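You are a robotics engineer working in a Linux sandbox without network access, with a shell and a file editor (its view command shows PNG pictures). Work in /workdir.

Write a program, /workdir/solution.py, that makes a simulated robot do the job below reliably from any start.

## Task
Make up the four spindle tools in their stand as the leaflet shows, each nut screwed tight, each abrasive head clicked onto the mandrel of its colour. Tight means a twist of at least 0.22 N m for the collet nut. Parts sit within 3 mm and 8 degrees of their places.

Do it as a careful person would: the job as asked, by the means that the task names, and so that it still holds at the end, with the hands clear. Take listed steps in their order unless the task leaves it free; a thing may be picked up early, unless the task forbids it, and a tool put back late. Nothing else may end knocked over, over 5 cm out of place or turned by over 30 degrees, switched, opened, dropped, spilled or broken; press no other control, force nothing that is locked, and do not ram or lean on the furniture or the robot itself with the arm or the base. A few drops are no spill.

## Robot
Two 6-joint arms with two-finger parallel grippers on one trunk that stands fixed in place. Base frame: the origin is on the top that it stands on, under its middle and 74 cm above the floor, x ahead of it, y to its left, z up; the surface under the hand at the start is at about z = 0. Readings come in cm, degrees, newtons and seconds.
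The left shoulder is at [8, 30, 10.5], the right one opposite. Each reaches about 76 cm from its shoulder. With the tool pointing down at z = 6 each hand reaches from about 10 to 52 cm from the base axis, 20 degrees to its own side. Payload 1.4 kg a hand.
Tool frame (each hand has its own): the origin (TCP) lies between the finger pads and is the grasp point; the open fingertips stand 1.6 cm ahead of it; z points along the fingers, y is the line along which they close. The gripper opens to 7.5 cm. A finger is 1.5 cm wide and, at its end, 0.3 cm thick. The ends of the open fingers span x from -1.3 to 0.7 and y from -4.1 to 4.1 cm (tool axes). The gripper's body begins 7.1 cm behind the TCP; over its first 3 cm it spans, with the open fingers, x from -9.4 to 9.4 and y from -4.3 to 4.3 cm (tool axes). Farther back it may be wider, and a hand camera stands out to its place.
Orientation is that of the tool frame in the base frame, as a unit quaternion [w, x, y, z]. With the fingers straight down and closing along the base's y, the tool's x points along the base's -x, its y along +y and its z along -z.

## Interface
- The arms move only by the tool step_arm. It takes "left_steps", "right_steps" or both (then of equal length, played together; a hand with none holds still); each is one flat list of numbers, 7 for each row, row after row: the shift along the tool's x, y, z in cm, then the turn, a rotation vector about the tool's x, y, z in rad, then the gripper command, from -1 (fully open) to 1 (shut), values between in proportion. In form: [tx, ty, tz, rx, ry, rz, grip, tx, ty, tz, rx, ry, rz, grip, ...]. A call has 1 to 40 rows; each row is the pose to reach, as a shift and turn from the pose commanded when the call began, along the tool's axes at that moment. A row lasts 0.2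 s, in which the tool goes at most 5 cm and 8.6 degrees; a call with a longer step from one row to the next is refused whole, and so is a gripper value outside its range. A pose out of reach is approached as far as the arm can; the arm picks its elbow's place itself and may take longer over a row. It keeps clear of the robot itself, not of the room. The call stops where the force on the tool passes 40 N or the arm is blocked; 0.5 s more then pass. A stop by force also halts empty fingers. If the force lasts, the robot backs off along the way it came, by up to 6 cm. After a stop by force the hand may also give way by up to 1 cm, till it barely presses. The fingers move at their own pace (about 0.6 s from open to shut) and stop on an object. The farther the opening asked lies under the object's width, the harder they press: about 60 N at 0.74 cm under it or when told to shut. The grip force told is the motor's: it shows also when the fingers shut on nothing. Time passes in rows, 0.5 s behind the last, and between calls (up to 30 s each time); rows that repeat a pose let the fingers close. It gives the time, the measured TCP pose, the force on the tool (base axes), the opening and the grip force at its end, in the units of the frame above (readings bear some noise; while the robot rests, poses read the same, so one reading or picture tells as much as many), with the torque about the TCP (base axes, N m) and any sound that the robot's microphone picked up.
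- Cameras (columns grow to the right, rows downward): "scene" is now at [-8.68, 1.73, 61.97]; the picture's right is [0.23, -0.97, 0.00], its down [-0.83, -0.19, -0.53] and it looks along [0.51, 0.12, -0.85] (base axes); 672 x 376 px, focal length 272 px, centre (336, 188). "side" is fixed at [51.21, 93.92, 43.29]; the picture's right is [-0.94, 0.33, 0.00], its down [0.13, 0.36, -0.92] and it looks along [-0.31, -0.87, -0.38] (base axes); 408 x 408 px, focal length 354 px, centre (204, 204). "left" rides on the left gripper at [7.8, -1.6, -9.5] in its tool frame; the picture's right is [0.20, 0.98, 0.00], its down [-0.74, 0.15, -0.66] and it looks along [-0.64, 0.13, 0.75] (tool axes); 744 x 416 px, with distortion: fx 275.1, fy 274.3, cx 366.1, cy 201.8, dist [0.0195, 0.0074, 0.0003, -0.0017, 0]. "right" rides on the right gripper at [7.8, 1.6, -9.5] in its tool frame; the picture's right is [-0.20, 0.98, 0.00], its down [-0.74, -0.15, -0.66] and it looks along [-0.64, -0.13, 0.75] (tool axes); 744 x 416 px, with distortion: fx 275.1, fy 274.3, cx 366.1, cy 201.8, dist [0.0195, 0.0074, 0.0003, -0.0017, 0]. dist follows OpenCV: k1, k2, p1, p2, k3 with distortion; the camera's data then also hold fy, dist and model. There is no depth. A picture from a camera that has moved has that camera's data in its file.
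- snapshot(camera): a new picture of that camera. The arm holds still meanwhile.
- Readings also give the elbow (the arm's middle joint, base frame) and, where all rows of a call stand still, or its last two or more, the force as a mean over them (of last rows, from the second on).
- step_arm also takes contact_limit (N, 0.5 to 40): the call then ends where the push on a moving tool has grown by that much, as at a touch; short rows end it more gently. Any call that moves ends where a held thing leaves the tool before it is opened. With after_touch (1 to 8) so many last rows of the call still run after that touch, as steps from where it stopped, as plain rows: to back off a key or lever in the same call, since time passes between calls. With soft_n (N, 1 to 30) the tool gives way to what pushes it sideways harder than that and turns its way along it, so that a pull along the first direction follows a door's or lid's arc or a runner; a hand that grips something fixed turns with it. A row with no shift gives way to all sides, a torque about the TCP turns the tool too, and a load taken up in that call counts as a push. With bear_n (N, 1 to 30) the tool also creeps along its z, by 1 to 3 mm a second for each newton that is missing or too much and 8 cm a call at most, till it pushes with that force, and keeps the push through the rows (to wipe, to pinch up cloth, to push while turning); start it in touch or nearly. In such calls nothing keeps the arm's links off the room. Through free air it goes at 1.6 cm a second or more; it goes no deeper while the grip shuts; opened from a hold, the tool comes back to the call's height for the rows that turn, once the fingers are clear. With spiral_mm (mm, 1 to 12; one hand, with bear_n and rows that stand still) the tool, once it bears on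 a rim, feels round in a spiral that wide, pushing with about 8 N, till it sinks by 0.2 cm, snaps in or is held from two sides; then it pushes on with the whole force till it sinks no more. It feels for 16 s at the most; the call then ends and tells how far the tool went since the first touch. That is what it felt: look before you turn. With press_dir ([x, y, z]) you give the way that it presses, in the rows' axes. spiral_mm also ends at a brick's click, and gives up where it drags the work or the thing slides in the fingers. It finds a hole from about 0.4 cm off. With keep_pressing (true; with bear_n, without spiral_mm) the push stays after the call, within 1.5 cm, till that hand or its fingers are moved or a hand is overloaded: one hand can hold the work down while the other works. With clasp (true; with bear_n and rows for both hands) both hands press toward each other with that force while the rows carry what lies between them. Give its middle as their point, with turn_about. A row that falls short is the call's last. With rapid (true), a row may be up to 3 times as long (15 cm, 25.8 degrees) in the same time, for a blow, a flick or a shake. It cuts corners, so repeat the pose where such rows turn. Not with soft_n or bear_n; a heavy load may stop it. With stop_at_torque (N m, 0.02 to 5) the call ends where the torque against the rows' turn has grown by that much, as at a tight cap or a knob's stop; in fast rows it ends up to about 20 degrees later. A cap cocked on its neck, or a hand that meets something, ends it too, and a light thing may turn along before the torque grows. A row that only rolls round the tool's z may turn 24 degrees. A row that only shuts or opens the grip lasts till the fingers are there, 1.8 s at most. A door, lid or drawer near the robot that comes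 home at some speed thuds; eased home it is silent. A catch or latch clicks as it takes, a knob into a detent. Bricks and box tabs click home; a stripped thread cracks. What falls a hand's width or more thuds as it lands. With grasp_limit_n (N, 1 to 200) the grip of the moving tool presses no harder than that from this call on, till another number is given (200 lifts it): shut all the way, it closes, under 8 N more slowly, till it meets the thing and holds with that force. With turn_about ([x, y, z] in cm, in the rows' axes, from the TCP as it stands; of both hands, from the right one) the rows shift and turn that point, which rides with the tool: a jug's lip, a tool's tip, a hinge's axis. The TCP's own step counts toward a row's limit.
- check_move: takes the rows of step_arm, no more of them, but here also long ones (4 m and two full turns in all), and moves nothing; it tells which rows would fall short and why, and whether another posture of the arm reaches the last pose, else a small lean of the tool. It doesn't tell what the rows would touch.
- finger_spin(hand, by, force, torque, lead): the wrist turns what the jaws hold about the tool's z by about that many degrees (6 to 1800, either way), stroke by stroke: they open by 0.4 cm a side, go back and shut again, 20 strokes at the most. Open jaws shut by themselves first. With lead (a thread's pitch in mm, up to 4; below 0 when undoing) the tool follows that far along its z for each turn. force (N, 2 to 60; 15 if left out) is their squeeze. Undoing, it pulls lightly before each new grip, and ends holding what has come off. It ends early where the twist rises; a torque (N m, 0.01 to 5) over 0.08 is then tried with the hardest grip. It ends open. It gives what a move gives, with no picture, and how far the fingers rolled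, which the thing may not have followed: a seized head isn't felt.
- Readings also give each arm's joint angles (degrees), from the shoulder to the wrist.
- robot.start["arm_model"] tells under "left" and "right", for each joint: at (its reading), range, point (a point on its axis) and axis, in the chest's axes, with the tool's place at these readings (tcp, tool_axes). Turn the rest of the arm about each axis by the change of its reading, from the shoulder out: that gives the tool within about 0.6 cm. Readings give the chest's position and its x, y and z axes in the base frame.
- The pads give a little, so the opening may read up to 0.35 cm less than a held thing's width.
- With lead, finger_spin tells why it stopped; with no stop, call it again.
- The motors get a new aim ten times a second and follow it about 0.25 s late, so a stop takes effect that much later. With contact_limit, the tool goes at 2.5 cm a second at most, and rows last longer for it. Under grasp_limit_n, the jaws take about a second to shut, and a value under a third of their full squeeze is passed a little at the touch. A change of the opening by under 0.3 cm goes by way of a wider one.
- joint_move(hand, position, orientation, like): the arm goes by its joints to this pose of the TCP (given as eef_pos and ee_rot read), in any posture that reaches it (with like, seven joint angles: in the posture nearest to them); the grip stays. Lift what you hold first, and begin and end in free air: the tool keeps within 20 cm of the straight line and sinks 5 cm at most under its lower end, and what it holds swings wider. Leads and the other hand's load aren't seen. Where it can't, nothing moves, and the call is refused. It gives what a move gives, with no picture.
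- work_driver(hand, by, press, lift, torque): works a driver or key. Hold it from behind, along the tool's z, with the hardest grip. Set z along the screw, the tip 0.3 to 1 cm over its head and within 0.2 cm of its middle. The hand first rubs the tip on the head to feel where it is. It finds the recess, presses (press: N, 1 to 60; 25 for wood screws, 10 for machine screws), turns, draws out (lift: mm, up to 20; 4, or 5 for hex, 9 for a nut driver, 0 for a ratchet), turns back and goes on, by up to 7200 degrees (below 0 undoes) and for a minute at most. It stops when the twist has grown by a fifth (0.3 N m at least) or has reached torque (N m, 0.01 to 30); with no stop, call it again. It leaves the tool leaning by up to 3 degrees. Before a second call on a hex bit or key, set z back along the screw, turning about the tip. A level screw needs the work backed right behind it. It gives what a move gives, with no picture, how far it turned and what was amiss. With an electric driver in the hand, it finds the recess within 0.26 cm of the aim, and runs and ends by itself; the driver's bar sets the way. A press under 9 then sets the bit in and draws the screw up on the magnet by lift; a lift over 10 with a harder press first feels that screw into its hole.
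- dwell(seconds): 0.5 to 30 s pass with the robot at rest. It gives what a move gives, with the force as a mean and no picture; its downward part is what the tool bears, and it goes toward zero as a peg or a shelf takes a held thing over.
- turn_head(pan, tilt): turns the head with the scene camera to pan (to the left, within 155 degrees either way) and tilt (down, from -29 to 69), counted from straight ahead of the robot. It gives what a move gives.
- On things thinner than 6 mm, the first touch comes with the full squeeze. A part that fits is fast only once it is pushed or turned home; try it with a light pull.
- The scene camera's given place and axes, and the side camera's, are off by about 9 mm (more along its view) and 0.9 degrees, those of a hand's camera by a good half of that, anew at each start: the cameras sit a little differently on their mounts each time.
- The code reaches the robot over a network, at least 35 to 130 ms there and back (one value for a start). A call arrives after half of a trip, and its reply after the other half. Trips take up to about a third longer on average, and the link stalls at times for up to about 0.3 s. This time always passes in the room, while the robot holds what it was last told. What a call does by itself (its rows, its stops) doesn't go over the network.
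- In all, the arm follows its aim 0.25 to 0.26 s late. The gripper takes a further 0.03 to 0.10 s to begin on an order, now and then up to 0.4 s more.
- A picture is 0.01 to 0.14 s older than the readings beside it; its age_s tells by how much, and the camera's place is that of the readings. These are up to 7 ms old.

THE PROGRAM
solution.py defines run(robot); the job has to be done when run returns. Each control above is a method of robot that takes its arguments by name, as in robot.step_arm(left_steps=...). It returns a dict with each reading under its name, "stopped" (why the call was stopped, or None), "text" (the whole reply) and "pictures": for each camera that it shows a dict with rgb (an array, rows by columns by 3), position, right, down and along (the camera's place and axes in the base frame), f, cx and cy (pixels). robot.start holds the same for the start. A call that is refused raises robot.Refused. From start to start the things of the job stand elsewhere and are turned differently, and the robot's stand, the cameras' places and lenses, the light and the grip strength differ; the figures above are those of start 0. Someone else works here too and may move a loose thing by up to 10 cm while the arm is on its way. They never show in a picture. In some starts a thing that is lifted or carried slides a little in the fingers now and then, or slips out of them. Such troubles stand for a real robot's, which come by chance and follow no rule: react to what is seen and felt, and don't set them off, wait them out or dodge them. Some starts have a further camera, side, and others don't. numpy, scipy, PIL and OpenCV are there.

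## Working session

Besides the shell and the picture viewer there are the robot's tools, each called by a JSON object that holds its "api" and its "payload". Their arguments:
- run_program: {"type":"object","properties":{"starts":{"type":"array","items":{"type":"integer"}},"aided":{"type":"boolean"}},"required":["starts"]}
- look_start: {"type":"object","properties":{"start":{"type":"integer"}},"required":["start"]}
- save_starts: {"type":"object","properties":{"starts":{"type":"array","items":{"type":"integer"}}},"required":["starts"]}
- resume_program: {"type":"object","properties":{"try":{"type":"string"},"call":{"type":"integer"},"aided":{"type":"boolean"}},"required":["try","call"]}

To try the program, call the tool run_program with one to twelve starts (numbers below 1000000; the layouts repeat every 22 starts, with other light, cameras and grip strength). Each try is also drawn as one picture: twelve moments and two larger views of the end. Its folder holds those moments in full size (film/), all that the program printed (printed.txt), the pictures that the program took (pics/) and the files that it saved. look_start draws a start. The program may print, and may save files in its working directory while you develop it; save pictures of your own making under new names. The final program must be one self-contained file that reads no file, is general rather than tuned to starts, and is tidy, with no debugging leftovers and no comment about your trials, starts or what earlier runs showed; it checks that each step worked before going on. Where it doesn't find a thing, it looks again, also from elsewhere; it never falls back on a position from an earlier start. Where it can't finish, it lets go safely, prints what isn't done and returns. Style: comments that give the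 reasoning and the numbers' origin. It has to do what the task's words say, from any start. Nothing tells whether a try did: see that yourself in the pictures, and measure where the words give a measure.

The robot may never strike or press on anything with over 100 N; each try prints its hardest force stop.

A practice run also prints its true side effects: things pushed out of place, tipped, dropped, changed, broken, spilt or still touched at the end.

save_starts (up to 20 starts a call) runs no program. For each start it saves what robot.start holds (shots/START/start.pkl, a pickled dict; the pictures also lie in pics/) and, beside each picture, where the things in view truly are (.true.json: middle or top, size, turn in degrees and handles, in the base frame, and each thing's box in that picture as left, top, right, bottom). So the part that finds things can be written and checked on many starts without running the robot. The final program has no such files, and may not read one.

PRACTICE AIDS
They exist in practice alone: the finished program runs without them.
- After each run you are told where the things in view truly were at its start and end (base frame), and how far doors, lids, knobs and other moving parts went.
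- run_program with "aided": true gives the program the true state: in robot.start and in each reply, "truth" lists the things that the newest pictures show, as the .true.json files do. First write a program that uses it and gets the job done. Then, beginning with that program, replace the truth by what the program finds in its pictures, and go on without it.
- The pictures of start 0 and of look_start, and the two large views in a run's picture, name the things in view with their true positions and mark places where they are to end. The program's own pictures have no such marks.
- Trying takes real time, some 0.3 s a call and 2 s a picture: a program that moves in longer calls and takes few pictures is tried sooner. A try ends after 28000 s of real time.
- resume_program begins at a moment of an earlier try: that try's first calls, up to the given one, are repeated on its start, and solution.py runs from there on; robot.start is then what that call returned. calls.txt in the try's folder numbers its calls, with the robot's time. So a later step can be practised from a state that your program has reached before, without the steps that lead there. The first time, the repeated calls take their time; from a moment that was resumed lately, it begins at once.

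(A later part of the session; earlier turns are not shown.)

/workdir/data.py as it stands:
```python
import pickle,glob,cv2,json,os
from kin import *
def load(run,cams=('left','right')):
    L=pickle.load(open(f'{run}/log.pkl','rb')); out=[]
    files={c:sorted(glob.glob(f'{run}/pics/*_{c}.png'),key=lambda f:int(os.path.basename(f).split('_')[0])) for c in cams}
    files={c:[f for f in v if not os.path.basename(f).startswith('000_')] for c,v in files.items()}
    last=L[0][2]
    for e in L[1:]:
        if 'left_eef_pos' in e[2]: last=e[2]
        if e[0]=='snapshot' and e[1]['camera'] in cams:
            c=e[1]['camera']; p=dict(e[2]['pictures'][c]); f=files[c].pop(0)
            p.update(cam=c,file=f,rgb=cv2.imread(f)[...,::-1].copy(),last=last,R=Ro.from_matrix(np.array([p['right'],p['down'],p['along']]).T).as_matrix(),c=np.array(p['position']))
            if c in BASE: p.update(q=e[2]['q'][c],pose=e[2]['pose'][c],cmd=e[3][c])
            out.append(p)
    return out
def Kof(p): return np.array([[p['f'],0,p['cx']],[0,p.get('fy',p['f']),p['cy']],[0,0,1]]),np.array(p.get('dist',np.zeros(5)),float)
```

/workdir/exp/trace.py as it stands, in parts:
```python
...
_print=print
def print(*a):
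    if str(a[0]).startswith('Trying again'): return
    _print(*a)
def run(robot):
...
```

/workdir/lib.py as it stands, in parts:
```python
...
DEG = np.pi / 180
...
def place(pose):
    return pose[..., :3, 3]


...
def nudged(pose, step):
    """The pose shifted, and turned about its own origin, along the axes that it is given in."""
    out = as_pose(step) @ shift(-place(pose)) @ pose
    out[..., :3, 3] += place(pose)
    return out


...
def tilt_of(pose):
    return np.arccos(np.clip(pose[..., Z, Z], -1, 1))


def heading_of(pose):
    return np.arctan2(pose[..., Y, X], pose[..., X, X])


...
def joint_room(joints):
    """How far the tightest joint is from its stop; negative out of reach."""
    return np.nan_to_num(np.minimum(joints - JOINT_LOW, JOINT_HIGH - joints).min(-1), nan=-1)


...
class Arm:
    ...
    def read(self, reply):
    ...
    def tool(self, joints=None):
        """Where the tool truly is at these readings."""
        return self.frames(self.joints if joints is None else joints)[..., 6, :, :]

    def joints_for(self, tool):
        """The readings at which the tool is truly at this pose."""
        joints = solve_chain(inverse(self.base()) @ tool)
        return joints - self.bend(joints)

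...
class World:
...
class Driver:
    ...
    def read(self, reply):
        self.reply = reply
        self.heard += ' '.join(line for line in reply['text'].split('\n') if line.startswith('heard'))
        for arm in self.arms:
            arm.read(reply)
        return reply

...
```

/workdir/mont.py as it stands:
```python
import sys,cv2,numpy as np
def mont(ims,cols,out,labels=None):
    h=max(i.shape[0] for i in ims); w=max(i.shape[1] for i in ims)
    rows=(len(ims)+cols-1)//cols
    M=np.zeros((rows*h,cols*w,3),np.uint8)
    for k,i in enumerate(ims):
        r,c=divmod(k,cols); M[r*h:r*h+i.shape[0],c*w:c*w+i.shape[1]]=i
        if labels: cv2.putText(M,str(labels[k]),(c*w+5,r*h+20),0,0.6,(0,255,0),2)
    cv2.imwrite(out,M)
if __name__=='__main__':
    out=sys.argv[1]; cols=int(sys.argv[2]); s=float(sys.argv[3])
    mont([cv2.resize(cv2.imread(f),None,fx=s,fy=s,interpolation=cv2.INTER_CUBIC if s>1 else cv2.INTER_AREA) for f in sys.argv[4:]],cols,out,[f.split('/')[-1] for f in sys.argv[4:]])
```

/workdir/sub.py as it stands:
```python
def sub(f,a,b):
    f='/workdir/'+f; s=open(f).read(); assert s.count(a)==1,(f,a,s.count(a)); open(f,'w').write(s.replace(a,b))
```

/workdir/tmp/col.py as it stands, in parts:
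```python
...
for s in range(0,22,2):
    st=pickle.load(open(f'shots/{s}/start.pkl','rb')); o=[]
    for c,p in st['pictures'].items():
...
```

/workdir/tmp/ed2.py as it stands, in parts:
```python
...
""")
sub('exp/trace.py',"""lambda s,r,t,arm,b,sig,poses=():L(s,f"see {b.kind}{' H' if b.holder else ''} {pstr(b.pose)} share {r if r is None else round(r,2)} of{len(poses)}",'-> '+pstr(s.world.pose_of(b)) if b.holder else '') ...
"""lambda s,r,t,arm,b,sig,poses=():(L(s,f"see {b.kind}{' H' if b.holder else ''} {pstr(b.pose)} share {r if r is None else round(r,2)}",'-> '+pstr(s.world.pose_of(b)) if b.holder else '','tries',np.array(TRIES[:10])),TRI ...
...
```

{"api": "run_program", "payload": {"starts": [0,1,2,3,4,5,8,10]}}

```text
start 0: the program crashed; ended at 13 s after 8 calls; force stops 0; side effects: none; picture: runs/022_start0/film.png
truly, at the start (base frame, cm): collet chuck middle [18.7, 38.6, 2.3], turned 91.0 degrees; spring collet middle [17.0, 21.2, 1.7], turned 122.0 degrees; router bit middle [32.5, -19.3, 4.9], turned -90.0 degrees; collet chuck middle [15.0, 50.0, 4.8], turned 75.0 degrees; spring collet middle [41.7, 25.8, 1.7], turned 115.0 degrees; red mandrel middle [32.5, -10.3, 4.6], turned -90.0 degrees; collet chuck middle [27.6, 27.8, 4.8], turned -82.0 degrees; spring collet middle [52.6, 27.1, 1.7], turned 142.0 degrees; blue mandrel middle [32.5, -23.8, 4.6], turned -90.0 degrees; collet chuck middle [39.4, 19.2, 4.8], turned 163.0 degrees; spring collet middle [49.9, 34.8, 1.7], turned 81.0 degrees; yellow mandrel middle [32.5, -14.8, 4.6], turned -90.0 degrees; collet nut middle [20.9, 15.2, 1.2], turned 103.0 degrees; collet nut middle [17.0, -9.4, 1.2], turned -7.0 degrees; flap wheel middle [51.9, -3.7, 1.9], turned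 93.0 degrees; collet nut middle [24.5, -27.8, 1.2], turned -154.0 degrees
truly, at the end (base frame, cm): collet chuck middle [18.7, 38.6, 2.3], turned 91.0 degrees; spring collet middle [17.0, 21.2, 1.7], turned 122.0 degrees; router bit middle [32.5, -19.3, 4.9], turned -90.0 degrees; collet chuck middle [15.0, 50.0, 4.8], turned 75.0 degrees; spring collet middle [41.7, 25.8, 1.7], turned 115.0 degrees; red mandrel middle [32.5, -10.3, 4.6], turned -90.0 degrees; collet chuck middle [27.6, 27.8, 4.8], turned -82.0 degrees; spring collet middle [52.6, 27.1, 1.7], turned 142.0 degrees; blue mandrel middle [32.5, -23.8, 4.6], turned -90.0 degrees; collet chuck middle [39.4, 19.2, 4.8], turned 163.0 degrees; spring collet middle [49.9, 34.8, 1.7], turned 81.0 degrees; yellow mandrel middle [32.5, -14.8, 4.6], turned -90.0 degrees; collet nut middle [20.9, 15.2, 1.2], turned 103.0 degrees; collet nut middle [17.0, -9.4, 1.2], turned -7.0 degrees; flap wheel middle [51.9, -3.7, 1.9], turned 93.0 degrees; collet nut middle [24.5, -27.8, 1.2], turned -154.0 degrees
se ''}{n}:{x:.2f}" for b,(n,x) in r.items() if n>25))
    ~~~^^^^^^^^^^^^^^^^^^^^^^^^^^^^^^^^^^^^^^^^^^^^^^^^^^^^^^^^^^^^^^^^^^^^^^^^^^^^^^^^^^^^^^^^^^^^^^^^^^^^^^^^^^^^^^^^^^^^^^^^^^^^^^^^^^^^^^^^^^^^^^^^^^^^^^^^^^^^^^^^^^^^^^^^^^^^^^^^^^^^^^^^^^^^^^^^^^^^^^^^^^^^^^^^^^^^
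  File "solution.py", line 2042, in log
    def log(*a): print(*a,file=_LOG,flush=True)
                 ~~~~~^^^^^^^^^^^^^^^^^^^^^^^^^
TypeError: print() got an unexpected keyword argument 'file'

Traceback (most recent call last):
  File "solution.py", line 2139, in run
    else: job=Job(spy); job.work()
                        ~~~~~~~~^^
  File "solution.py", line 2003, in work
    self.survey()
    ~~~~~~~~~~~^^
  File "solution.py", line 2098, in g
    t=time.process_time(); r=f(s,*a,**k)
                             ~^^^^^^^^^^
  File "solution.py", line 1441, in survey
    self.find_stand()
    ~~~~~~~~~~~~~~~^^
  File "solution.py", line 1384, in find_stand
    return self.refit()
           ~~~~~~~~~~^^
  File "solution.py", line 1436, in refit
    self.world.fit(view)
    ~~~~~~~~~~~~~~^^^^^^
  File "solution.py", line 2066, in fit
    log(f"  [{getattr(view,'n',0)}] {view.camera} {'' if view.fitted else 'UNFIT'} {norm(d[:3]):.2f}/{norm(d[3:])/DEG:.2f}",' '.join(f"{b.kind[:3]}{'H' if b.holder else ''}{n}:{x:.2f}" for b,(n,x) in r.items() if n>25))
    ~~~^^^^^^^^^^^^^^^^^^^^^^^^^^^^^^^^^^^^^^^^^^^^^^^^^^^^^^^^^^^^^^^^^^^^^^^^^^^^^^^^^^^^^^^^^^^^^^^^^^^^^^^^^^^^^^^^^^^^^^^^^^^^^^^^^^^^^^^^^^^^^^^^^^^^^^^^^^^^^^^^^^^^^^^^^^^^^^^^^^^^^^^^^^^^^^^^^^^^^^^^^^^^^^^^^^^^
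  File "solution.py", line 2042, in log
    def log(*a): print(*a,file=_LOG,flush=True)
                 ~~~~~^^^^^^^^^^^^^^^^^^^^^^^^^
TypeError: print() got an unexpected keyword argument 'file'

During handling of the above exception, another exception occurred:

Traceback (most recent call last):
  File "solution.py", line 2140, in run
    except Exception: print(traceback.format_exc()[-700:]); log(traceback.format_exc())
                                                            ~~~^^^^^^^^^^^^^^^^^^^^^^^^
  File "solution.py", line 2042, in log
    def log(*a): print(*a,file=_LOG,flush=True)
                 ~~~~~^^^^^^^^^^^^^^^^^^^^^^^^^
TypeError: print() got an unexpected keyword argument 'file'

start 1: the program crashed; ended at 5 s after 2 calls; force stops 0; side effects: none; picture: runs/022_start1/film.png
truly, at the start (base frame, cm): collet chuck middle [22.0, -21.7, 4.8], turned -40.0 degrees; spring collet middle [56.9, 1.0, 1.7], turned 47.0 degrees; router bit middle [32.5, -59.3, 4.9], turned -90.0 degrees; collet chuck middle [44.6, -19.7, 4.8], turned -56.0 degrees; spring collet middle [33.2, -8.7, 1.1], turned -61.0 degrees; red mandrel middle [32.5, -50.3, 4.6], turned -90.0 degrees; collet chuck middle [51.0, 3.7, 4.8], turned 70.0 degrees; spring collet middle [28.5, 14.5, 1.7], turned -48.0 degrees; blue mandrel middle [32.5, -63.8, 4.6], turned -90.0 degrees; collet chuck middle [37.5, 20.9, 4.8], turned 13.0 degrees; spring collet middle [17.1, -9.3, 1.7], turned 154.0 degrees; yellow mandrel middle [32.5, -54.8, 4.6], turned -90.0 degrees; collet nut middle [7.1, -58.1, 1.2], turned 55.0 degrees; collet nut middle [28.5, -72.1, 1.2], turned -135.0 degrees; flap wheel middle [41.3, -28.8, 1.9], turned -174.0 degrees; collet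 nut middle [15.1, -49.5, 1.2], turned -116.0 degrees
truly, at the end (base frame, cm): collet chuck middle [22.0, -21.7, 4.8], turned -40.0 degrees; spring collet middle [56.9, 1.0, 1.7], turned 47.0 degrees; router bit middle [32.5, -59.3, 4.9], turned -90.0 degrees; collet chuck middle [44.6, -19.7, 4.8], turned -56.0 degrees; spring collet middle [33.2, -8.7, 1.1], turned -61.0 degrees; red mandrel middle [32.5, -50.3, 4.6], turned -90.0 degrees; collet chuck middle [51.0, 3.7, 4.8], turned 70.0 degrees; spring collet middle [28.5, 14.5, 1.7], turned -48.0 degrees; blue mandrel middle [32.5, -63.8, 4.6], turned -90.0 degrees; collet chuck middle [37.5, 20.9, 4.8], turned 13.0 degrees; spring collet middle [17.1, -9.3, 1.7], turned 154.0 degrees; yellow mandrel middle [32.5, -54.8, 4.6], turned -90.0 degrees; collet nut middle [7.1, -58.1, 1.2], turned 55.0 degrees; collet nut middle [28.5, -72.1, 1.2], turned -135.0 degrees; flap wheel middle [41.3, -28.8, 1.9], turned -174.0 degrees; collet nut middle [15.1, -49.5, 1.2], turned -116.0 degrees
^^^^^^^^^^^^^^^^^^^^^^^^^^^^^^^^^^^^^^^^^^^^^^^^^^^^^^^^^^^^^^^^^^^
  File "solution.py", line 1308, in slide
    raise Trouble(f'the {arm.name} arm cannot reach')
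          ~~~~~~~^^^^^^^^^^^^^^^^^^^^^^^^^^^^^^^^^^^^
  File "solution.py", line 2106, in _init
    TROUBLES.append(f'{n}:{a[0][:60]}'); log(f'TROUBLE [{n}]',*a)
                                         ~~~^^^^^^^^^^^^^^^^^^^^^
  File "solution.py", line 2042, in log
    def log(*a): print(*a,file=_LOG,flush=True)
                 ~~~~~^^^^^^^^^^^^^^^^^^^^^^^^^
TypeError: print() got an unexpected keyword argument 'file'

Traceback (most recent call last):
  File "solution.py", line 2139, in run
    else: job=Job(spy); job.work()
                        ~~~~~~~~^^
  File "solution.py", line 2003, in work
    self.survey()
    ~~~~~~~~~~~^^
  File "solution.py", line 2098, in g
    t=time.process_time(); r=f(s,*a,**k)
                             ~^^^^^^^^^^
  File "solution.py", line 1440, in survey
    self.rise()
    ~~~~~~~~~^^
  File "solution.py", line 1368, in rise
    self.slide(arm, nudged(arm.tool(), (-2, 0, 20 - place(arm.tool())[Z], 0, -25 * DEG, 0)), 2.5)
    ~~~~~~~~~~^^^^^^^^^^^^^^^^^^^^^^^^^^^^^^^^^^^^^^^^^^^^^^^^^^^^^^^^^^^^^^^^^^^^^^^^^^^^^^^^^^^
  File "solution.py", line 1308, in slide
    raise Trouble(f'the {arm.name} arm cannot reach')
          ~~~~~~~^^^^^^^^^^^^^^^^^^^^^^^^^^^^^^^^^^^^
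  File "solution.py", line 2106, in _init
    TROUBLES.append(f'{n}:{a[0][:60]}'); log(f'TROUBLE [{n}]',*a)
                                         ~~~^^^^^^^^^^^^^^^^^^^^^
  File "solution.py", line 2042, in log
    def log(*a): print(*a,file=_LOG,flush=True)
                 ~~~~~^^^^^^^^^^^^^^^^^^^^^^^^^
TypeError: print() got an unexpected keyword argument 'file'

During handling of the above exception, another exception occurred:

Traceback (most recent call last):
  File "solution.py", line 2140, in run
    except Exception: print(traceback.format_exc()[-700:]); log(traceback.format_exc())
                                                            ~~~^^^^^^^^^^^^^^^^^^^^^^^^
  File "solution.py", line 2042, in log
    def log(*a): print(*a,file=_LOG,flush=True)
                 ~~~~~^^^^^^^^^^^^^^^^^^^^^^^^^
TypeError: print() got an unexpected keyword argument 'file'

start 2: the program crashed; ended at 14 s after 8 calls; force stops 0; side effects: none; picture: runs/022_start2/film.png
truly, at the start (base frame, cm): collet chuck middle [56.7, 29.9, 4.8], turned -16.0 degrees; spring collet middle [12.4, 21.9, 1.7], turned 5.0 degrees; router bit middle [32.5, -39.3, 4.9], turned -90.0 degrees; collet chuck middle [25.6, -17.4, 4.8], turned 63.0 degrees; spring collet middle [34.9, 31.0, 1.7], turned 93.0 degrees; red mandrel middle [32.5, -30.3, 4.6], turned -90.0 degrees; collet chuck middle [38.9, -9.0, 4.8], turned 110.0 degrees; spring collet middle [44.9, -7.2, 1.7], turned 62.0 degrees; blue mandrel middle [32.5, -43.8, 4.6], turned -90.0 degrees; collet chuck middle [20.8, -3.4, 4.8], turned 52.0 degrees; spring collet middle [11.1, -1.5, 1.7], turned -138.0 degrees; yellow mandrel middle [32.5, -34.8, 4.6], turned -90.0 degrees; collet nut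 middle [24.7, -34.9, 1.2], turned -133.0 degrees; collet nut middle [48.1, -38.3, 1.2], turned 71.0 degrees; flap wheel middle [19.0, -53.3, 1.9], turned 98.0 degrees; collet nut middle [37.4, -53.0, 1.2], turned -145.0 degrees
truly, at the end (base frame, cm): collet chuck middle [56.7, 29.9, 4.8], turned -16.0 degrees; spring collet middle [12.4, 21.9, 1.7], turned 5.0 degrees; router bit middle [32.5, -39.3, 4.9], turned -90.0 degrees; collet chuck middle [25.6, -17.4, 4.8], turned 63.0 degrees; spring collet middle [34.9, 31.0, 1.7], turned 93.0 degrees; red mandrel middle [32.5, -30.3, 4.6], turned -90.0 degrees; collet chuck middle [38.9, -9.0, 4.8], turned 110.0 degrees; spring collet middle [44.9, -7.2, 1.7], turned 62.0 degrees; blue mandrel middle [32.5, -43.8, 4.6], turned -90.0 degrees; collet chuck middle [20.8, -3.4, 4.8], turned 52.0 degrees; spring collet middle [11.1, -1.5, 1.7], turned -138.0 degrees; yellow mandrel middle [32.5, -34.8, 4.6], turned -90.0 degrees; collet nut middle [24.7, -34.9, 1.2], turned -133.0 degrees; collet nut middle [48.1, -38.3, 1.2], turned 71.0 degrees; flap wheel middle [19.0, -53.3, 1.9], turned 98.0 degrees; collet nut middle [37.4, -53.0, 1.2], turned -145.0 degrees
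se ''}{n}:{x:.2f}" for b,(n,x) in r.items() if n>25))
    ~~~^^^^^^^^^^^^^^^^^^^^^^^^^^^^^^^^^^^^^^^^^^^^^^^^^^^^^^^^^^^^^^^^^^^^^^^^^^^^^^^^^^^^^^^^^^^^^^^^^^^^^^^^^^^^^^^^^^^^^^^^^^^^^^^^^^^^^^^^^^^^^^^^^^^^^^^^^^^^^^^^^^^^^^^^^^^^^^^^^^^^^^^^^^^^^^^^^^^^^^^^^^^^^^^^^^^^
  File "solution.py", line 2042, in log
    def log(*a): print(*a,file=_LOG,flush=True)
                 ~~~~~^^^^^^^^^^^^^^^^^^^^^^^^^
TypeError: print() got an unexpected keyword argument 'file'

Traceback (most recent call last):
  File "solution.py", line 2139, in run
    else: job=Job(spy); job.work()
                        ~~~~~~~~^^
  File "solution.py", line 2003, in work
    self.survey()
    ~~~~~~~~~~~^^
  File "solution.py", line 2098, in g
    t=time.process_time(); r=f(s,*a,**k)
                             ~^^^^^^^^^^
  File "solution.py", line 1441, in survey
    self.find_stand()
    ~~~~~~~~~~~~~~~^^
  File "solution.py", line 1384, in find_stand
    return self.refit()
           ~~~~~~~~~~^^
  File "solution.py", line 1436, in refit
    self.world.fit(view)
    ~~~~~~~~~~~~~~^^^^^^
  File "solution.py", line 2066, in fit
    log(f"  [{getattr(view,'n',0)}] {view.camera} {'' if view.fitted else 'UNFIT'} {norm(d[:3]):.2f}/{norm(d[3:])/DEG:.2f}",' '.join(f"{b.kind[:3]}{'H' if b.holder else ''}{n}:{x:.2f}" for b,(n,x) in r.items() if n>25))
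    ~~~^^^^^^^^^^^^^^^^^^^^^^^^^^^^^^^^^^^^^^^^^^^^^^^^^^^^^^^^^^^^^^^^^^^^^^^^^^^^^^^^^^^^^^^^^^^^^^^^^^^^^^^^^^^^^^^^^^^^^^^^^^^^^^^^^^^^^^^^^^^^^^^^^^^^^^^^^^^^^^^^^^^^^^^^^^^^^^^^^^^^^^^^^^^^^^^^^^^^^^^^^^^^^^^^^^^^
  File "solution.py", line 2042, in log
    def log(*a): print(*a,file=_LOG,flush=True)
                 ~~~~~^^^^^^^^^^^^^^^^^^^^^^^^^
TypeError: print() got an unexpected keyword argument 'file'

During handling of the above exception, another exception occurred:

Traceback (most recent call last):
  File "solution.py", line 2140, in run
    except Exception: print(traceback.format_exc()[-700:]); log(traceback.format_exc())
                                                            ~~~^^^^^^^^^^^^^^^^^^^^^^^^
  File "solution.py", line 2042, in log
    def log(*a): print(*a,file=_LOG,flush=True)
                 ~~~~~^^^^^^^^^^^^^^^^^^^^^^^^^
TypeError: print() got an unexpected keyword argument 'file'

start 3: the program crashed; ended at 13 s after 8 calls; force stops 0; side effects: none; picture: runs/022_start3/film.png
truly, at the start (base frame, cm): collet chuck middle [18.3, 35.9, 2.3], turned 89.0 degrees; spring collet middle [39.3, 27.4, 1.7], turned 107.0 degrees; router bit middle [32.5, -19.3, 4.9], turned -90.0 degrees; collet chuck middle [13.5, 42.1, 4.8], turned -66.0 degrees; spring collet middle [40.2, 52.0, 1.7], turned 134.0 degrees; red mandrel middle [32.5, -10.3, 4.6], turned -90.0 degrees; collet chuck middle [24.1, 22.5, 4.8], turned 7.0 degrees; spring collet middle [14.6, 52.1, 1.7], turned -147.0 degrees; blue mandrel middle [32.5, -23.8, 4.6], turned -90.0 degrees; collet chuck middle [42.7, 21.5, 4.8], turned 61.0 degrees; spring collet middle [13.4, 7.2, 1.7], turned 147.0 degrees; yellow mandrel middle [32.5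, -14.8, 4.6], turned -90.0 degrees; collet nut middle [54.8, -15.0, 1.2], turned -178.0 degrees; collet nut middle [43.6, -3.6, 1.2], turned 95.0 degrees; flap wheel middle [45.2, 13.4, 1.9], turned 72.0 degrees; collet nut middle [40.7, -36.9, 1.2], turned 9.0 degrees
truly, at the end (base frame, cm): collet chuck middle [18.3, 35.9, 2.3], turned 89.0 degrees; spring collet middle [39.3, 27.4, 1.7], turned 107.0 degrees; router bit middle [32.5, -19.3, 4.9], turned -90.0 degrees; collet chuck middle [13.5, 42.1, 4.8], turned -66.0 degrees; spring collet middle [40.2, 52.0, 1.7], turned 134.0 degrees; red mandrel middle [32.5, -10.3, 4.6], turned -90.0 degrees; collet chuck middle [24.1, 22.5, 4.8], turned 7.0 degrees; spring collet middle [14.6, 52.1, 1.7], turned -147.0 degrees; blue mandrel middle [32.5, -23.8, 4.6], turned -90.0 degrees; collet chuck middle [42.7, 21.5, 4.8], turned 61.0 degrees; spring collet middle [13.4, 7.2, 1.7], turned 147.0 degrees; yellow mandrel middle [32.5, -14.8, 4.6], turned -90.0 degrees; collet nut middle [54.8, -15.0, 1.2], turned -178.0 degrees; collet nut middle [43.6, -3.6, 1.2], turned 95.0 degrees; flap wheel middle [45.2, 13.4, 1.9], turned 72.0 degrees; collet nut middle [40.7, -36.9, 1.2], turned 9.0 degrees
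se ''}{n}:{x:.2f}" for b,(n,x) in r.items() if n>25))
    ~~~^^^^^^^^^^^^^^^^^^^^^^^^^^^^^^^^^^^^^^^^^^^^^^^^^^^^^^^^^^^^^^^^^^^^^^^^^^^^^^^^^^^^^^^^^^^^^^^^^^^^^^^^^^^^^^^^^^^^^^^^^^^^^^^^^^^^^^^^^^^^^^^^^^^^^^^^^^^^^^^^^^^^^^^^^^^^^^^^^^^^^^^^^^^^^^^^^^^^^^^^^^^^^^^^^^^^
  File "solution.py", line 2042, in log
    def log(*a): print(*a,file=_LOG,flush=True)
                 ~~~~~^^^^^^^^^^^^^^^^^^^^^^^^^
TypeError: print() got an unexpected keyword argument 'file'

Traceback (most recent call last):
  File "solution.py", line 2139, in run
    else: job=Job(spy); job.work()
                        ~~~~~~~~^^
  File "solution.py", line 2003, in work
    self.survey()
    ~~~~~~~~~~~^^
  File "solution.py", line 2098, in g
    t=time.process_time(); r=f(s,*a,**k)
                             ~^^^^^^^^^^
  File "solution.py", line 1441, in survey
    self.find_stand()
    ~~~~~~~~~~~~~~~^^
  File "solution.py", line 1384, in find_stand
    return self.refit()
           ~~~~~~~~~~^^
  File "solution.py", line 1436, in refit
    self.world.fit(view)
    ~~~~~~~~~~~~~~^^^^^^
  File "solution.py", line 2066, in fit
    log(f"  [{getattr(view,'n',0)}] {view.camera} {'' if view.fitted else 'UNFIT'} {norm(d[:3]):.2f}/{norm(d[3:])/DEG:.2f}",' '.join(f"{b.kind[:3]}{'H' if b.holder else ''}{n}:{x:.2f}" for b,(n,x) in r.items() if n>25))
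    ~~~^^^^^^^^^^^^^^^^^^^^^^^^^^^^^^^^^^^^^^^^^^^^^^^^^^^^^^^^^^^^^^^^^^^^^^^^^^^^^^^^^^^^^^^^^^^^^^^^^^^^^^^^^^^^^^^^^^^^^^^^^^^^^^^^^^^^^^^^^^^^^^^^^^^^^^^^^^^^^^^^^^^^^^^^^^^^^^^^^^^^^^^^^^^^^^^^^^^^^^^^^^^^^^^^^^^^
  File "solution.py", line 2042, in log
    def log(*a): print(*a,file=_LOG,flush=True)
                 ~~~~~^^^^^^^^^^^^^^^^^^^^^^^^^
TypeError: print() got an unexpected keyword argument 'file'

During handling of the above exception, another exception occurred:

Traceback (most recent call last):
  File "solution.py", line 2140, in run
    except Exception: print(traceback.format_exc()[-700:]); log(traceback.format_exc())
                                                            ~~~^^^^^^^^^^^^^^^^^^^^^^^^
  File "solution.py", line 2042, in log
    def log(*a): print(*a,file=_LOG,flush=True)
                 ~~~~~^^^^^^^^^^^^^^^^^^^^^^^^^
TypeError: print() got an unexpected keyword argument 'file'

start 4: the program crashed; ended at 13 s after 8 calls; force stops 0; side effects: none; picture: runs/022_start4/film.png
truly, at the start (base frame, cm): collet chuck middle [51.7, 33.1, 4.8], turned -110.0 degrees; spring collet middle [24.6, 26.0, 1.7], turned -162.0 degrees; router bit middle [32.5, -9.3, 4.9], turned -90.0 degrees; collet chuck middle [30.9, 66.2, 4.8], turned 16.0 degrees; spring collet middle [23.3, 66.8, 1.7], turned -113.0 degrees; red mandrel middle [32.5, -0.3, 4.6], turned -90.0 degrees; collet chuck middle [43.5, 22.3, 4.8], turned -133.0 degrees; spring collet middle [46.8, 56.6, 1.7], turned -88.0 degrees; blue mandrel middle [32.5, -13.8, 4.6], turned -90.0 degrees; collet chuck middle [32.9, 40.3, 4.5], turned 113.0 degrees; spring collet middle [8.9, 44.5, 1.7], turned -15.0 degrees; yellow mandrel middle [32.5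, -4.8, 4.6], turned -90.0 degrees; collet nut middle [27.6, 15.5, 1.2], turned 131.0 degrees; collet nut middle [46.9, 3.0, 1.2], turned -3.0 degrees; flap wheel middle [13.9, 16.6, 1.9], turned 19.0 degrees; collet nut middle [45.9, -21.9, 1.2], turned -69.0 degrees
truly, at the end (base frame, cm): collet chuck middle [51.7, 33.1, 4.8], turned -110.0 degrees; spring collet middle [24.6, 26.0, 1.7], turned -162.0 degrees; router bit middle [32.5, -9.3, 4.9], turned -90.0 degrees; collet chuck middle [30.9, 66.2, 4.8], turned 16.0 degrees; spring collet middle [23.3, 66.8, 1.7], turned -113.0 degrees; red mandrel middle [32.5, -0.3, 4.6], turned -90.0 degrees; collet chuck middle [43.5, 22.3, 4.8], turned -133.0 degrees; spring collet middle [46.8, 56.6, 1.7], turned -88.0 degrees; blue mandrel middle [32.5, -13.8, 4.6], turned -90.0 degrees; collet chuck middle [32.9, 40.3, 4.5], turned 113.0 degrees; spring collet middle [8.9, 44.5, 1.7], turned -15.0 degrees; yellow mandrel middle [32.5, -4.8, 4.6], turned -90.0 degrees; collet nut middle [27.6, 15.5, 1.2], turned 131.0 degrees; collet nut middle [46.9, 3.0, 1.2], turned -3.0 degrees; flap wheel middle [13.9, 16.6, 1.9], turned 19.0 degrees; collet nut middle [45.9, -21.9, 1.2], turned -69.0 degrees
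se ''}{n}:{x:.2f}" for b,(n,x) in r.items() if n>25))
    ~~~^^^^^^^^^^^^^^^^^^^^^^^^^^^^^^^^^^^^^^^^^^^^^^^^^^^^^^^^^^^^^^^^^^^^^^^^^^^^^^^^^^^^^^^^^^^^^^^^^^^^^^^^^^^^^^^^^^^^^^^^^^^^^^^^^^^^^^^^^^^^^^^^^^^^^^^^^^^^^^^^^^^^^^^^^^^^^^^^^^^^^^^^^^^^^^^^^^^^^^^^^^^^^^^^^^^^
  File "solution.py", line 2042, in log
    def log(*a): print(*a,file=_LOG,flush=True)
                 ~~~~~^^^^^^^^^^^^^^^^^^^^^^^^^
TypeError: print() got an unexpected keyword argument 'file'

Traceback (most recent call last):
  File "solution.py", line 2139, in run
    else: job=Job(spy); job.work()
                        ~~~~~~~~^^
  File "solution.py", line 2003, in work
    self.survey()
    ~~~~~~~~~~~^^
  File "solution.py", line 2098, in g
    t=time.process_time(); r=f(s,*a,**k)
                             ~^^^^^^^^^^
  File "solution.py", line 1441, in survey
    self.find_stand()
    ~~~~~~~~~~~~~~~^^
  File "solution.py", line 1384, in find_stand
    return self.refit()
           ~~~~~~~~~~^^
  File "solution.py", line 1436, in refit
    self.world.fit(view)
    ~~~~~~~~~~~~~~^^^^^^
  File "solution.py", line 2066, in fit
    log(f"  [{getattr(view,'n',0)}] {view.camera} {'' if view.fitted else 'UNFIT'} {norm(d[:3]):.2f}/{norm(d[3:])/DEG:.2f}",' '.join(f"{b.kind[:3]}{'H' if b.holder else ''}{n}:{x:.2f}" for b,(n,x) in r.items() if n>25))
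    ~~~^^^^^^^^^^^^^^^^^^^^^^^^^^^^^^^^^^^^^^^^^^^^^^^^^^^^^^^^^^^^^^^^^^^^^^^^^^^^^^^^^^^^^^^^^^^^^^^^^^^^^^^^^^^^^^^^^^^^^^^^^^^^^^^^^^^^^^^^^^^^^^^^^^^^^^^^^^^^^^^^^^^^^^^^^^^^^^^^^^^^^^^^^^^^^^^^^^^^^^^^^^^^^^^^^^^^
  File "solution.py", line 2042, in log
    def log(*a): print(*a,file=_LOG,flush=True)
                 ~~~~~^^^^^^^^^^^^^^^^^^^^^^^^^
TypeError: print() got an unexpected keyword argument 'file'

During handling of the above exception, another exception occurred:

Traceback (most recent call last):
  File "solution.py", line 2140, in run
    except Exception: print(traceback.format_exc()[-700:]); log(traceback.format_exc())
                                                            ~~~^^^^^^^^^^^^^^^^^^^^^^^^
  File "solution.py", line 2042, in log
    def log(*a): print(*a,file=_LOG,flush=True)
                 ~~~~~^^^^^^^^^^^^^^^^^^^^^^^^^
TypeError: print() got an unexpected keyword argument 'file'

start 5: the program crashed; ended at 5 s after 2 calls; force stops 0; side effects: none; picture: runs/022_start5/film.png
truly, at the start (base frame, cm): collet chuck middle [49.2, -10.0, 4.8], turned 168.0 degrees; spring collet middle [50.8, 19.7, 1.7], turned -100.0 degrees; router bit middle [32.5, -49.3, 4.9], turned -90.0 degrees; collet chuck middle [20.8, -13.6, 4.8], turned -139.0 degrees; spring collet middle [39.6, -1.2, 1.7], turned 167.0 degrees; red mandrel middle [32.5, -40.3, 4.6], turned -90.0 degrees; collet chuck middle [30.3, 27.9, 1.9], turned 173.0 degrees; spring collet middle [12.8, 1.3, 1.7], turned 107.0 degrees; blue mandrel middle [32.5, -53.8, 4.6], turned -90.0 degrees; collet chuck middle [39.8, -10.7, 4.8], turned 90.0 degrees; spring collet middle [24.2, 16.0, 2.5], turned -28.0 degrees; yellow mandrel middle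 [32.5, -44.8, 4.6], turned -90.0 degrees; collet nut middle [21.3, -5.3, 1.2], turned 174.0 degrees; collet nut middle [7.0, -53.0, 1.2], turned -142.0 degrees; flap wheel middle [39.2, -17.5, 1.9], turned -69.0 degrees; collet nut middle [51.7, -49.0, 1.2], turned 32.0 degrees
truly, at the end (base frame, cm): collet chuck middle [49.2, -10.0, 4.8], turned 168.0 degrees; spring collet middle [50.8, 19.7, 1.7], turned -100.0 degrees; router bit middle [32.5, -49.3, 4.9], turned -90.0 degrees; collet chuck middle [20.8, -13.6, 4.8], turned -139.0 degrees; spring collet middle [39.6, -1.2, 1.7], turned 167.0 degrees; red mandrel middle [32.5, -40.3, 4.6], turned -90.0 degrees; collet chuck middle [30.3, 27.9, 1.9], turned 173.0 degrees; spring collet middle [12.8, 1.3, 1.7], turned 107.0 degrees; blue mandrel middle [32.5, -53.8, 4.6], turned -90.0 degrees; collet chuck middle [39.8, -10.7, 4.8], turned 90.0 degrees; spring collet middle [24.2, 16.0, 2.5], turned -28.0 degrees; yellow mandrel middle [32.5, -44.8, 4.6], turned -90.0 degrees; collet nut middle [21.3, -5.3, 1.2], turned 174.0 degrees; collet nut middle [7.0, -53.0, 1.2], turned -142.0 degrees; flap wheel middle [39.2, -17.5, 1.9], turned -69.0 degrees; collet nut middle [51.7, -49.0, 1.2], turned 32.0 degrees
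^^^^^^^^^^^^^^^^^^^^^^^^^^^^^^^^^^^^^^^^^^^^^^^^^^^^^^^^^^^^^^^^^^^
  File "solution.py", line 1308, in slide
    raise Trouble(f'the {arm.name} arm cannot reach')
          ~~~~~~~^^^^^^^^^^^^^^^^^^^^^^^^^^^^^^^^^^^^
  File "solution.py", line 2106, in _init
    TROUBLES.append(f'{n}:{a[0][:60]}'); log(f'TROUBLE [{n}]',*a)
                                         ~~~^^^^^^^^^^^^^^^^^^^^^
  File "solution.py", line 2042, in log
    def log(*a): print(*a,file=_LOG,flush=True)
                 ~~~~~^^^^^^^^^^^^^^^^^^^^^^^^^
TypeError: print() got an unexpected keyword argument 'file'

Traceback (most recent call last):
  File "solution.py", line 2139, in run
    else: job=Job(spy); job.work()
                        ~~~~~~~~^^
  File "solution.py", line 2003, in work
    self.survey()
    ~~~~~~~~~~~^^
  File "solution.py", line 2098, in g
    t=time.process_time(); r=f(s,*a,**k)
                             ~^^^^^^^^^^
  File "solution.py", line 1440, in survey
    self.rise()
    ~~~~~~~~~^^
  File "solution.py", line 1368, in rise
    self.slide(arm, nudged(arm.tool(), (-2, 0, 20 - place(arm.tool())[Z], 0, -25 * DEG, 0)), 2.5)
    ~~~~~~~~~~^^^^^^^^^^^^^^^^^^^^^^^^^^^^^^^^^^^^^^^^^^^^^^^^^^^^^^^^^^^^^^^^^^^^^^^^^^^^^^^^^^^
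  File "solution.py", line 1308, in slide
    raise Trouble(f'the {arm.name} arm cannot reach')
          ~~~~~~~^^^^^^^^^^^^^^^^^^^^^^^^^^^^^^^^^^^^
  File "solution.py", line 2106, in _init
    TROUBLES.append(f'{n}:{a[0][:60]}'); log(f'TROUBLE [{n}]',*a)
                                         ~~~^^^^^^^^^^^^^^^^^^^^^
  File "solution.py", line 2042, in log
    def log(*a): print(*a,file=_LOG,flush=True)
                 ~~~~~^^^^^^^^^^^^^^^^^^^^^^^^^
TypeError: print() got an unexpected keyword argument 'file'

During handling of the above exception, another exception occurred:

Traceback (most recent call last):
  File "solution.py", line 2140, in run
    except Exception: print(traceback.format_exc()[-700:]); log(traceback.format_exc())
                                                            ~~~^^^^^^^^^^^^^^^^^^^^^^^^
  File "solution.py", line 2042, in log
    def log(*a): print(*a,file=_LOG,flush=True)
                 ~~~~~^^^^^^^^^^^^^^^^^^^^^^^^^
TypeError: print() got an unexpected keyword argument 'file'

start 8: the program crashed; ended at 13 s after 8 calls; force stops 0; side effects: none; picture: runs/022_start8/film.png
truly, at the start (base frame, cm): collet chuck middle [13.0, 55.2, 4.8], turned -67.0 degrees; spring collet middle [13.4, 43.1, 1.7], turned 156.0 degrees; router bit middle [32.5, -14.3, 4.9], turned -90.0 degrees; collet chuck middle [23.8, 22.4, 4.8], turned 161.0 degrees; spring collet middle [50.5, 45.6, 1.7], turned -42.0 degrees; red mandrel middle [32.5, -5.3, 4.6], turned -90.0 degrees; collet chuck middle [43.6, 56.3, 4.8], turned -97.0 degrees; spring collet middle [28.0, 28.1, 1.7], turned 108.0 degrees; blue mandrel middle [32.5, -18.8, 4.6], turned -90.0 degrees; collet chuck middle [38.7, 24.3, 4.8], turned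 105.0 degrees; spring collet middle [13.5, 16.5, 1.7], turned -84.0 degrees; yellow mandrel middle [32.5, -9.8, 4.6], turned -90.0 degrees; collet nut middle [52.8, -14.3, 1.2], turned 122.0 degrees; collet nut middle [38.7, 15.7, 1.2], turned -43.0 degrees; flap wheel middle [23.7, 12.2, 1.9], turned 58.0 degrees; collet nut middle [16.2, -15.1, 1.2], turned 77.0 degrees
truly, at the end (base frame, cm): collet chuck middle [13.0, 55.2, 4.8], turned -67.0 degrees; spring collet middle [13.4, 43.1, 1.7], turned 156.0 degrees; router bit middle [32.5, -14.3, 4.9], turned -90.0 degrees; collet chuck middle [23.8, 22.4, 4.8], turned 161.0 degrees; spring collet middle [50.5, 45.6, 1.7], turned -42.0 degrees; red mandrel middle [32.5, -5.3, 4.6], turned -90.0 degrees; collet chuck middle [43.6, 56.3, 4.8], turned -97.0 degrees; spring collet middle [28.0, 28.1, 1.7], turned 108.0 degrees; blue mandrel middle [32.5, -18.8, 4.6], turned -90.0 degrees; collet chuck middle [38.7, 24.3, 4.8], turned 105.0 degrees; spring collet middle [13.5, 16.5, 1.7], turned -84.0 degrees; yellow mandrel middle [32.5, -9.8, 4.6], turned -90.0 degrees; collet nut middle [52.8, -14.3, 1.2], turned 122.0 degrees; collet nut middle [38.7, 15.7, 1.2], turned -43.0 degrees; flap wheel middle [23.7, 12.2, 1.9], turned 58.0 degrees; collet nut middle [16.2, -15.1, 1.2], turned 77.0 degrees
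se ''}{n}:{x:.2f}" for b,(n,x) in r.items() if n>25))
    ~~~^^^^^^^^^^^^^^^^^^^^^^^^^^^^^^^^^^^^^^^^^^^^^^^^^^^^^^^^^^^^^^^^^^^^^^^^^^^^^^^^^^^^^^^^^^^^^^^^^^^^^^^^^^^^^^^^^^^^^^^^^^^^^^^^^^^^^^^^^^^^^^^^^^^^^^^^^^^^^^^^^^^^^^^^^^^^^^^^^^^^^^^^^^^^^^^^^^^^^^^^^^^^^^^^^^^^
  File "solution.py", line 2042, in log
    def log(*a): print(*a,file=_LOG,flush=True)
                 ~~~~~^^^^^^^^^^^^^^^^^^^^^^^^^
TypeError: print() got an unexpected keyword argument 'file'

Traceback (most recent call last):
  File "solution.py", line 2139, in run
    else: job=Job(spy); job.work()
                        ~~~~~~~~^^
  File "solution.py", line 2003, in work
    self.survey()
    ~~~~~~~~~~~^^
  File "solution.py", line 2098, in g
    t=time.process_time(); r=f(s,*a,**k)
                             ~^^^^^^^^^^
  File "solution.py", line 1441, in survey
    self.find_stand()
    ~~~~~~~~~~~~~~~^^
  File "solution.py", line 1384, in find_stand
    return self.refit()
           ~~~~~~~~~~^^
  File "solution.py", line 1436, in refit
    self.world.fit(view)
    ~~~~~~~~~~~~~~^^^^^^
  File "solution.py", line 2066, in fit
    log(f"  [{getattr(view,'n',0)}] {view.camera} {'' if view.fitted else 'UNFIT'} {norm(d[:3]):.2f}/{norm(d[3:])/DEG:.2f}",' '.join(f"{b.kind[:3]}{'H' if b.holder else ''}{n}:{x:.2f}" for b,(n,x) in r.items() if n>25))
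    ~~~^^^^^^^^^^^^^^^^^^^^^^^^^^^^^^^^^^^^^^^^^^^^^^^^^^^^^^^^^^^^^^^^^^^^^^^^^^^^^^^^^^^^^^^^^^^^^^^^^^^^^^^^^^^^^^^^^^^^^^^^^^^^^^^^^^^^^^^^^^^^^^^^^^^^^^^^^^^^^^^^^^^^^^^^^^^^^^^^^^^^^^^^^^^^^^^^^^^^^^^^^^^^^^^^^^^^
  File "solution.py", line 2042, in log
    def log(*a): print(*a,file=_LOG,flush=True)
                 ~~~~~^^^^^^^^^^^^^^^^^^^^^^^^^
TypeError: print() got an unexpected keyword argument 'file'

During handling of the above exception, another exception occurred:

Traceback (most recent call last):
  File "solution.py", line 2140, in run
    except Exception: print(traceback.format_exc()[-700:]); log(traceback.format_exc())
                                                            ~~~^^^^^^^^^^^^^^^^^^^^^^^^
  File "solution.py", line 2042, in log
    def log(*a): print(*a,file=_LOG,flush=True)
                 ~~~~~^^^^^^^^^^^^^^^^^^^^^^^^^
TypeError: print() got an unexpected keyword argument 'file'

start 10: the program crashed; ended at 13 s after 8 calls; force stops 0; side effects: none; picture: runs/022_start10/film.png
truly, at the start (base frame, cm): collet chuck middle [26.0, 21.7, 4.8], turned -31.0 degrees; spring collet middle [38.6, 23.7, 1.7], turned 2.0 degrees; router bit middle [32.5, -19.3, 4.9], turned -90.0 degrees; collet chuck middle [48.0, 19.1, 4.8], turned -126.0 degrees; spring collet middle [37.1, 54.9, 1.7], turned -96.0 degrees; red mandrel middle [32.5, -10.3, 4.6], turned -90.0 degrees; collet chuck middle [26.9, 54.0, 4.8], turned -149.0 degrees; spring collet middle [12.9, 34.4, 1.7], turned -112.0 degrees; blue mandrel middle [32.5, -23.8, 4.6], turned -90.0 degrees; collet chuck middle [41.7, 9.9, 4.8], turned 140.0 degrees; spring collet middle [53.2, 44.4, 1.7], turned -94.0 degrees; yellow mandrel middle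 [32.5, -14.8, 4.6], turned -90.0 degrees; collet nut middle [53.8, -19.1, 1.2], turned 95.0 degrees; collet nut middle [17.4, 12.6, 1.2], turned -39.0 degrees; flap wheel middle [41.5, -2.6, 1.9], turned -55.0 degrees; collet nut middle [28.4, -35.2, 1.2], turned 159.0 degrees
truly, at the end (base frame, cm): collet chuck middle [26.0, 21.7, 4.8], turned -31.0 degrees; spring collet middle [38.6, 23.7, 1.7], turned 2.0 degrees; router bit middle [32.5, -19.3, 4.9], turned -90.0 degrees; collet chuck middle [48.0, 19.1, 4.8], turned -126.0 degrees; spring collet middle [37.1, 54.9, 1.7], turned -96.0 degrees; red mandrel middle [32.5, -10.3, 4.6], turned -90.0 degrees; collet chuck middle [26.9, 54.0, 4.8], turned -149.0 degrees; spring collet middle [12.9, 34.4, 1.7], turned -112.0 degrees; blue mandrel middle [32.5, -23.8, 4.6], turned -90.0 degrees; collet chuck middle [41.7, 9.9, 4.8], turned 140.0 degrees; spring collet middle [53.2, 44.4, 1.7], turned -94.0 degrees; yellow mandrel middle [32.5, -14.8, 4.6], turned -90.0 degrees; collet nut middle [53.8, -19.1, 1.2], turned 95.0 degrees; collet nut middle [17.4, 12.6, 1.2], turned -39.0 degrees; flap wheel middle [41.5, -2.6, 1.9], turned -55.0 degrees; collet nut middle [28.4, -35.2, 1.2], turned 159.0 degrees
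se ''}{n}:{x:.2f}" for b,(n,x) in r.items() if n>25))
    ~~~^^^^^^^^^^^^^^^^^^^^^^^^^^^^^^^^^^^^^^^^^^^^^^^^^^^^^^^^^^^^^^^^^^^^^^^^^^^^^^^^^^^^^^^^^^^^^^^^^^^^^^^^^^^^^^^^^^^^^^^^^^^^^^^^^^^^^^^^^^^^^^^^^^^^^^^^^^^^^^^^^^^^^^^^^^^^^^^^^^^^^^^^^^^^^^^^^^^^^^^^^^^^^^^^^^^^
  File "solution.py", line 2042, in log
    def log(*a): print(*a,file=_LOG,flush=True)
                 ~~~~~^^^^^^^^^^^^^^^^^^^^^^^^^
TypeError: print() got an unexpected keyword argument 'file'

Traceback (most recent call last):
  File "solution.py", line 2139, in run
    else: job=Job(spy); job.work()
                        ~~~~~~~~^^
  File "solution.py", line 2003, in work
    self.survey()
    ~~~~~~~~~~~^^
  File "solution.py", line 2098, in g
    t=time.process_time(); r=f(s,*a,**k)
                             ~^^^^^^^^^^
  File "solution.py", line 1441, in survey
    self.find_stand()
    ~~~~~~~~~~~~~~~^^
  File "solution.py", line 1384, in find_stand
    return self.refit()
           ~~~~~~~~~~^^
  File "solution.py", line 1436, in refit
    self.world.fit(view)
    ~~~~~~~~~~~~~~^^^^^^
  File "solution.py", line 2066, in fit
    log(f"  [{getattr(view,'n',0)}] {view.camera} {'' if view.fitted else 'UNFIT'} {norm(d[:3]):.2f}/{norm(d[3:])/DEG:.2f}",' '.join(f"{b.kind[:3]}{'H' if b.holder else ''}{n}:{x:.2f}" for b,(n,x) in r.items() if n>25))
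    ~~~^^^^^^^^^^^^^^^^^^^^^^^^^^^^^^^^^^^^^^^^^^^^^^^^^^^^^^^^^^^^^^^^^^^^^^^^^^^^^^^^^^^^^^^^^^^^^^^^^^^^^^^^^^^^^^^^^^^^^^^^^^^^^^^^^^^^^^^^^^^^^^^^^^^^^^^^^^^^^^^^^^^^^^^^^^^^^^^^^^^^^^^^^^^^^^^^^^^^^^^^^^^^^^^^^^^^
  File "solution.py", line 2042, in log
    def log(*a): print(*a,file=_LOG,flush=True)
                 ~~~~~^^^^^^^^^^^^^^^^^^^^^^^^^
TypeError: print() got an unexpected keyword argument 'file'

During handling of the above exception, another exception occurred:

Traceback (most recent call last):
  File "solution.py", line 2140, in run
    except Exception: print(traceback.format_exc()[-700:]); log(traceback.format_exc())
                                                            ~~~^^^^^^^^^^^^^^^^^^^^^^^^
  File "solution.py", line 2042, in log
    def log(*a): print(*a,file=_LOG,flush=True)
                 ~~~~~^^^^^^^^^^^^^^^^^^^^^^^^^
TypeError: print() got an unexpected keyword argument 'file'
```

```bash
cd /workdir && export OMP_NUM_THREADS=1 && python - <<'EOF'
from sub import sub
sub('exp/trace.py',"def print(*a):\n    if str(a[0]).startswith('Trying again'): return\n    _print(*a)","def print(*a,**k):\n    if not str(a[0]).startswith('Trying again'): _print(*a,**k)")
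from dbg import *
for s in range(22):
    r=pickle.load(open(f'shots/{s}/start.pkl','rb')); w=World(); out=[]
    for a in w.arms.values():
        a.read(r); T=nudged(a.tool(), (-2, 0, 20 - place(a.tool())[Z], 0, -25 * DEG, 0))
        out.append(f"{place(a.tool()).round(0)} t{tilt_of(a.tool())/DEG:.0f} y{heading_of(a.tool())/DEG:.0f} room {joint_room(a.joints)/DEG:.0f} {joint_room(a.joints_for(T))/DEG:.0f}")
    if s in(0,1,2,3,4,5,7,9,11,13,15,16,17,18,19,20,21): print(s,*out)
EOF
```

```text
0 [40. 30. 11.] t180 y-180 room 11 21 [ 40. -30.  13.] t179 y180 room 6 21
1 [40. 30. 13.] t179 y-180 room 6 21 [ 16. -54.  13.] t180 y180 room 11 -0
2 [40. 30. 13.] t180 y-180 room 6 21 [ 40. -30.  13.] t180 y180 room 6 21
3 [40. 30. 12.] t180 y-180 room 9 21 [ 40. -30.  13.] t180 y180 room 6 21
4 [40. 30. 13.] t179 y-180 room 6 21 [ 40. -30.  13.] t179 y180 room 6 21
5 [40. 30. 13.] t180 y-180 room 6 21 [ 16. -54.  13.] t179 y180 room 11 -1
7 [40. 30. 13.] t180 y-180 room 7 21 [ 18. -53.  13.] t179 y180 room 11 2
9 [40. 30. 13.] t179 y-180 room 5 21 [ 40. -30.  13.] t179 y180 room 6 21
11 [40. 30. 13.] t180 y-180 room 6 21 [ 40. -30.  13.] t180 y180 room 6 21
13 [40. 30. 13.] t179 y-180 room 5 21 [ 40. -30.  13.] t180 y180 room 6 21
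15 [40. 30. 13.] t180 y-180 room 6 21 [ 40. -30.  13.] t180 y180 room 6 21
16 [40. 30. 11.] t180 y-180 room 9 21 [ 16. -54.  13.] t180 y180 room 12 -0
17 [40. 30. 12.] t179 y-180 room 7 21 [ 16. -54.  13.] t179 y180 room 11 -1
18 [40. 30. 13.] t179 y-180 room 6 21 [ 40. -30.  13.] t180 y180 room 6 21
19 [40. 30. 13.] t180 y-180 room 5 21 [ 16. -54.  13.] t180 y180 room 12 -0
20 [40. 30. 12.] t180 y-180 room 9 21 [ 40. -30.  13.] t179 y-179 room 6 21
21 [40. 30. 13.] t180 y-180 room 6 21 [ 40. -30.  13.] t179 y180 room 6 21
```

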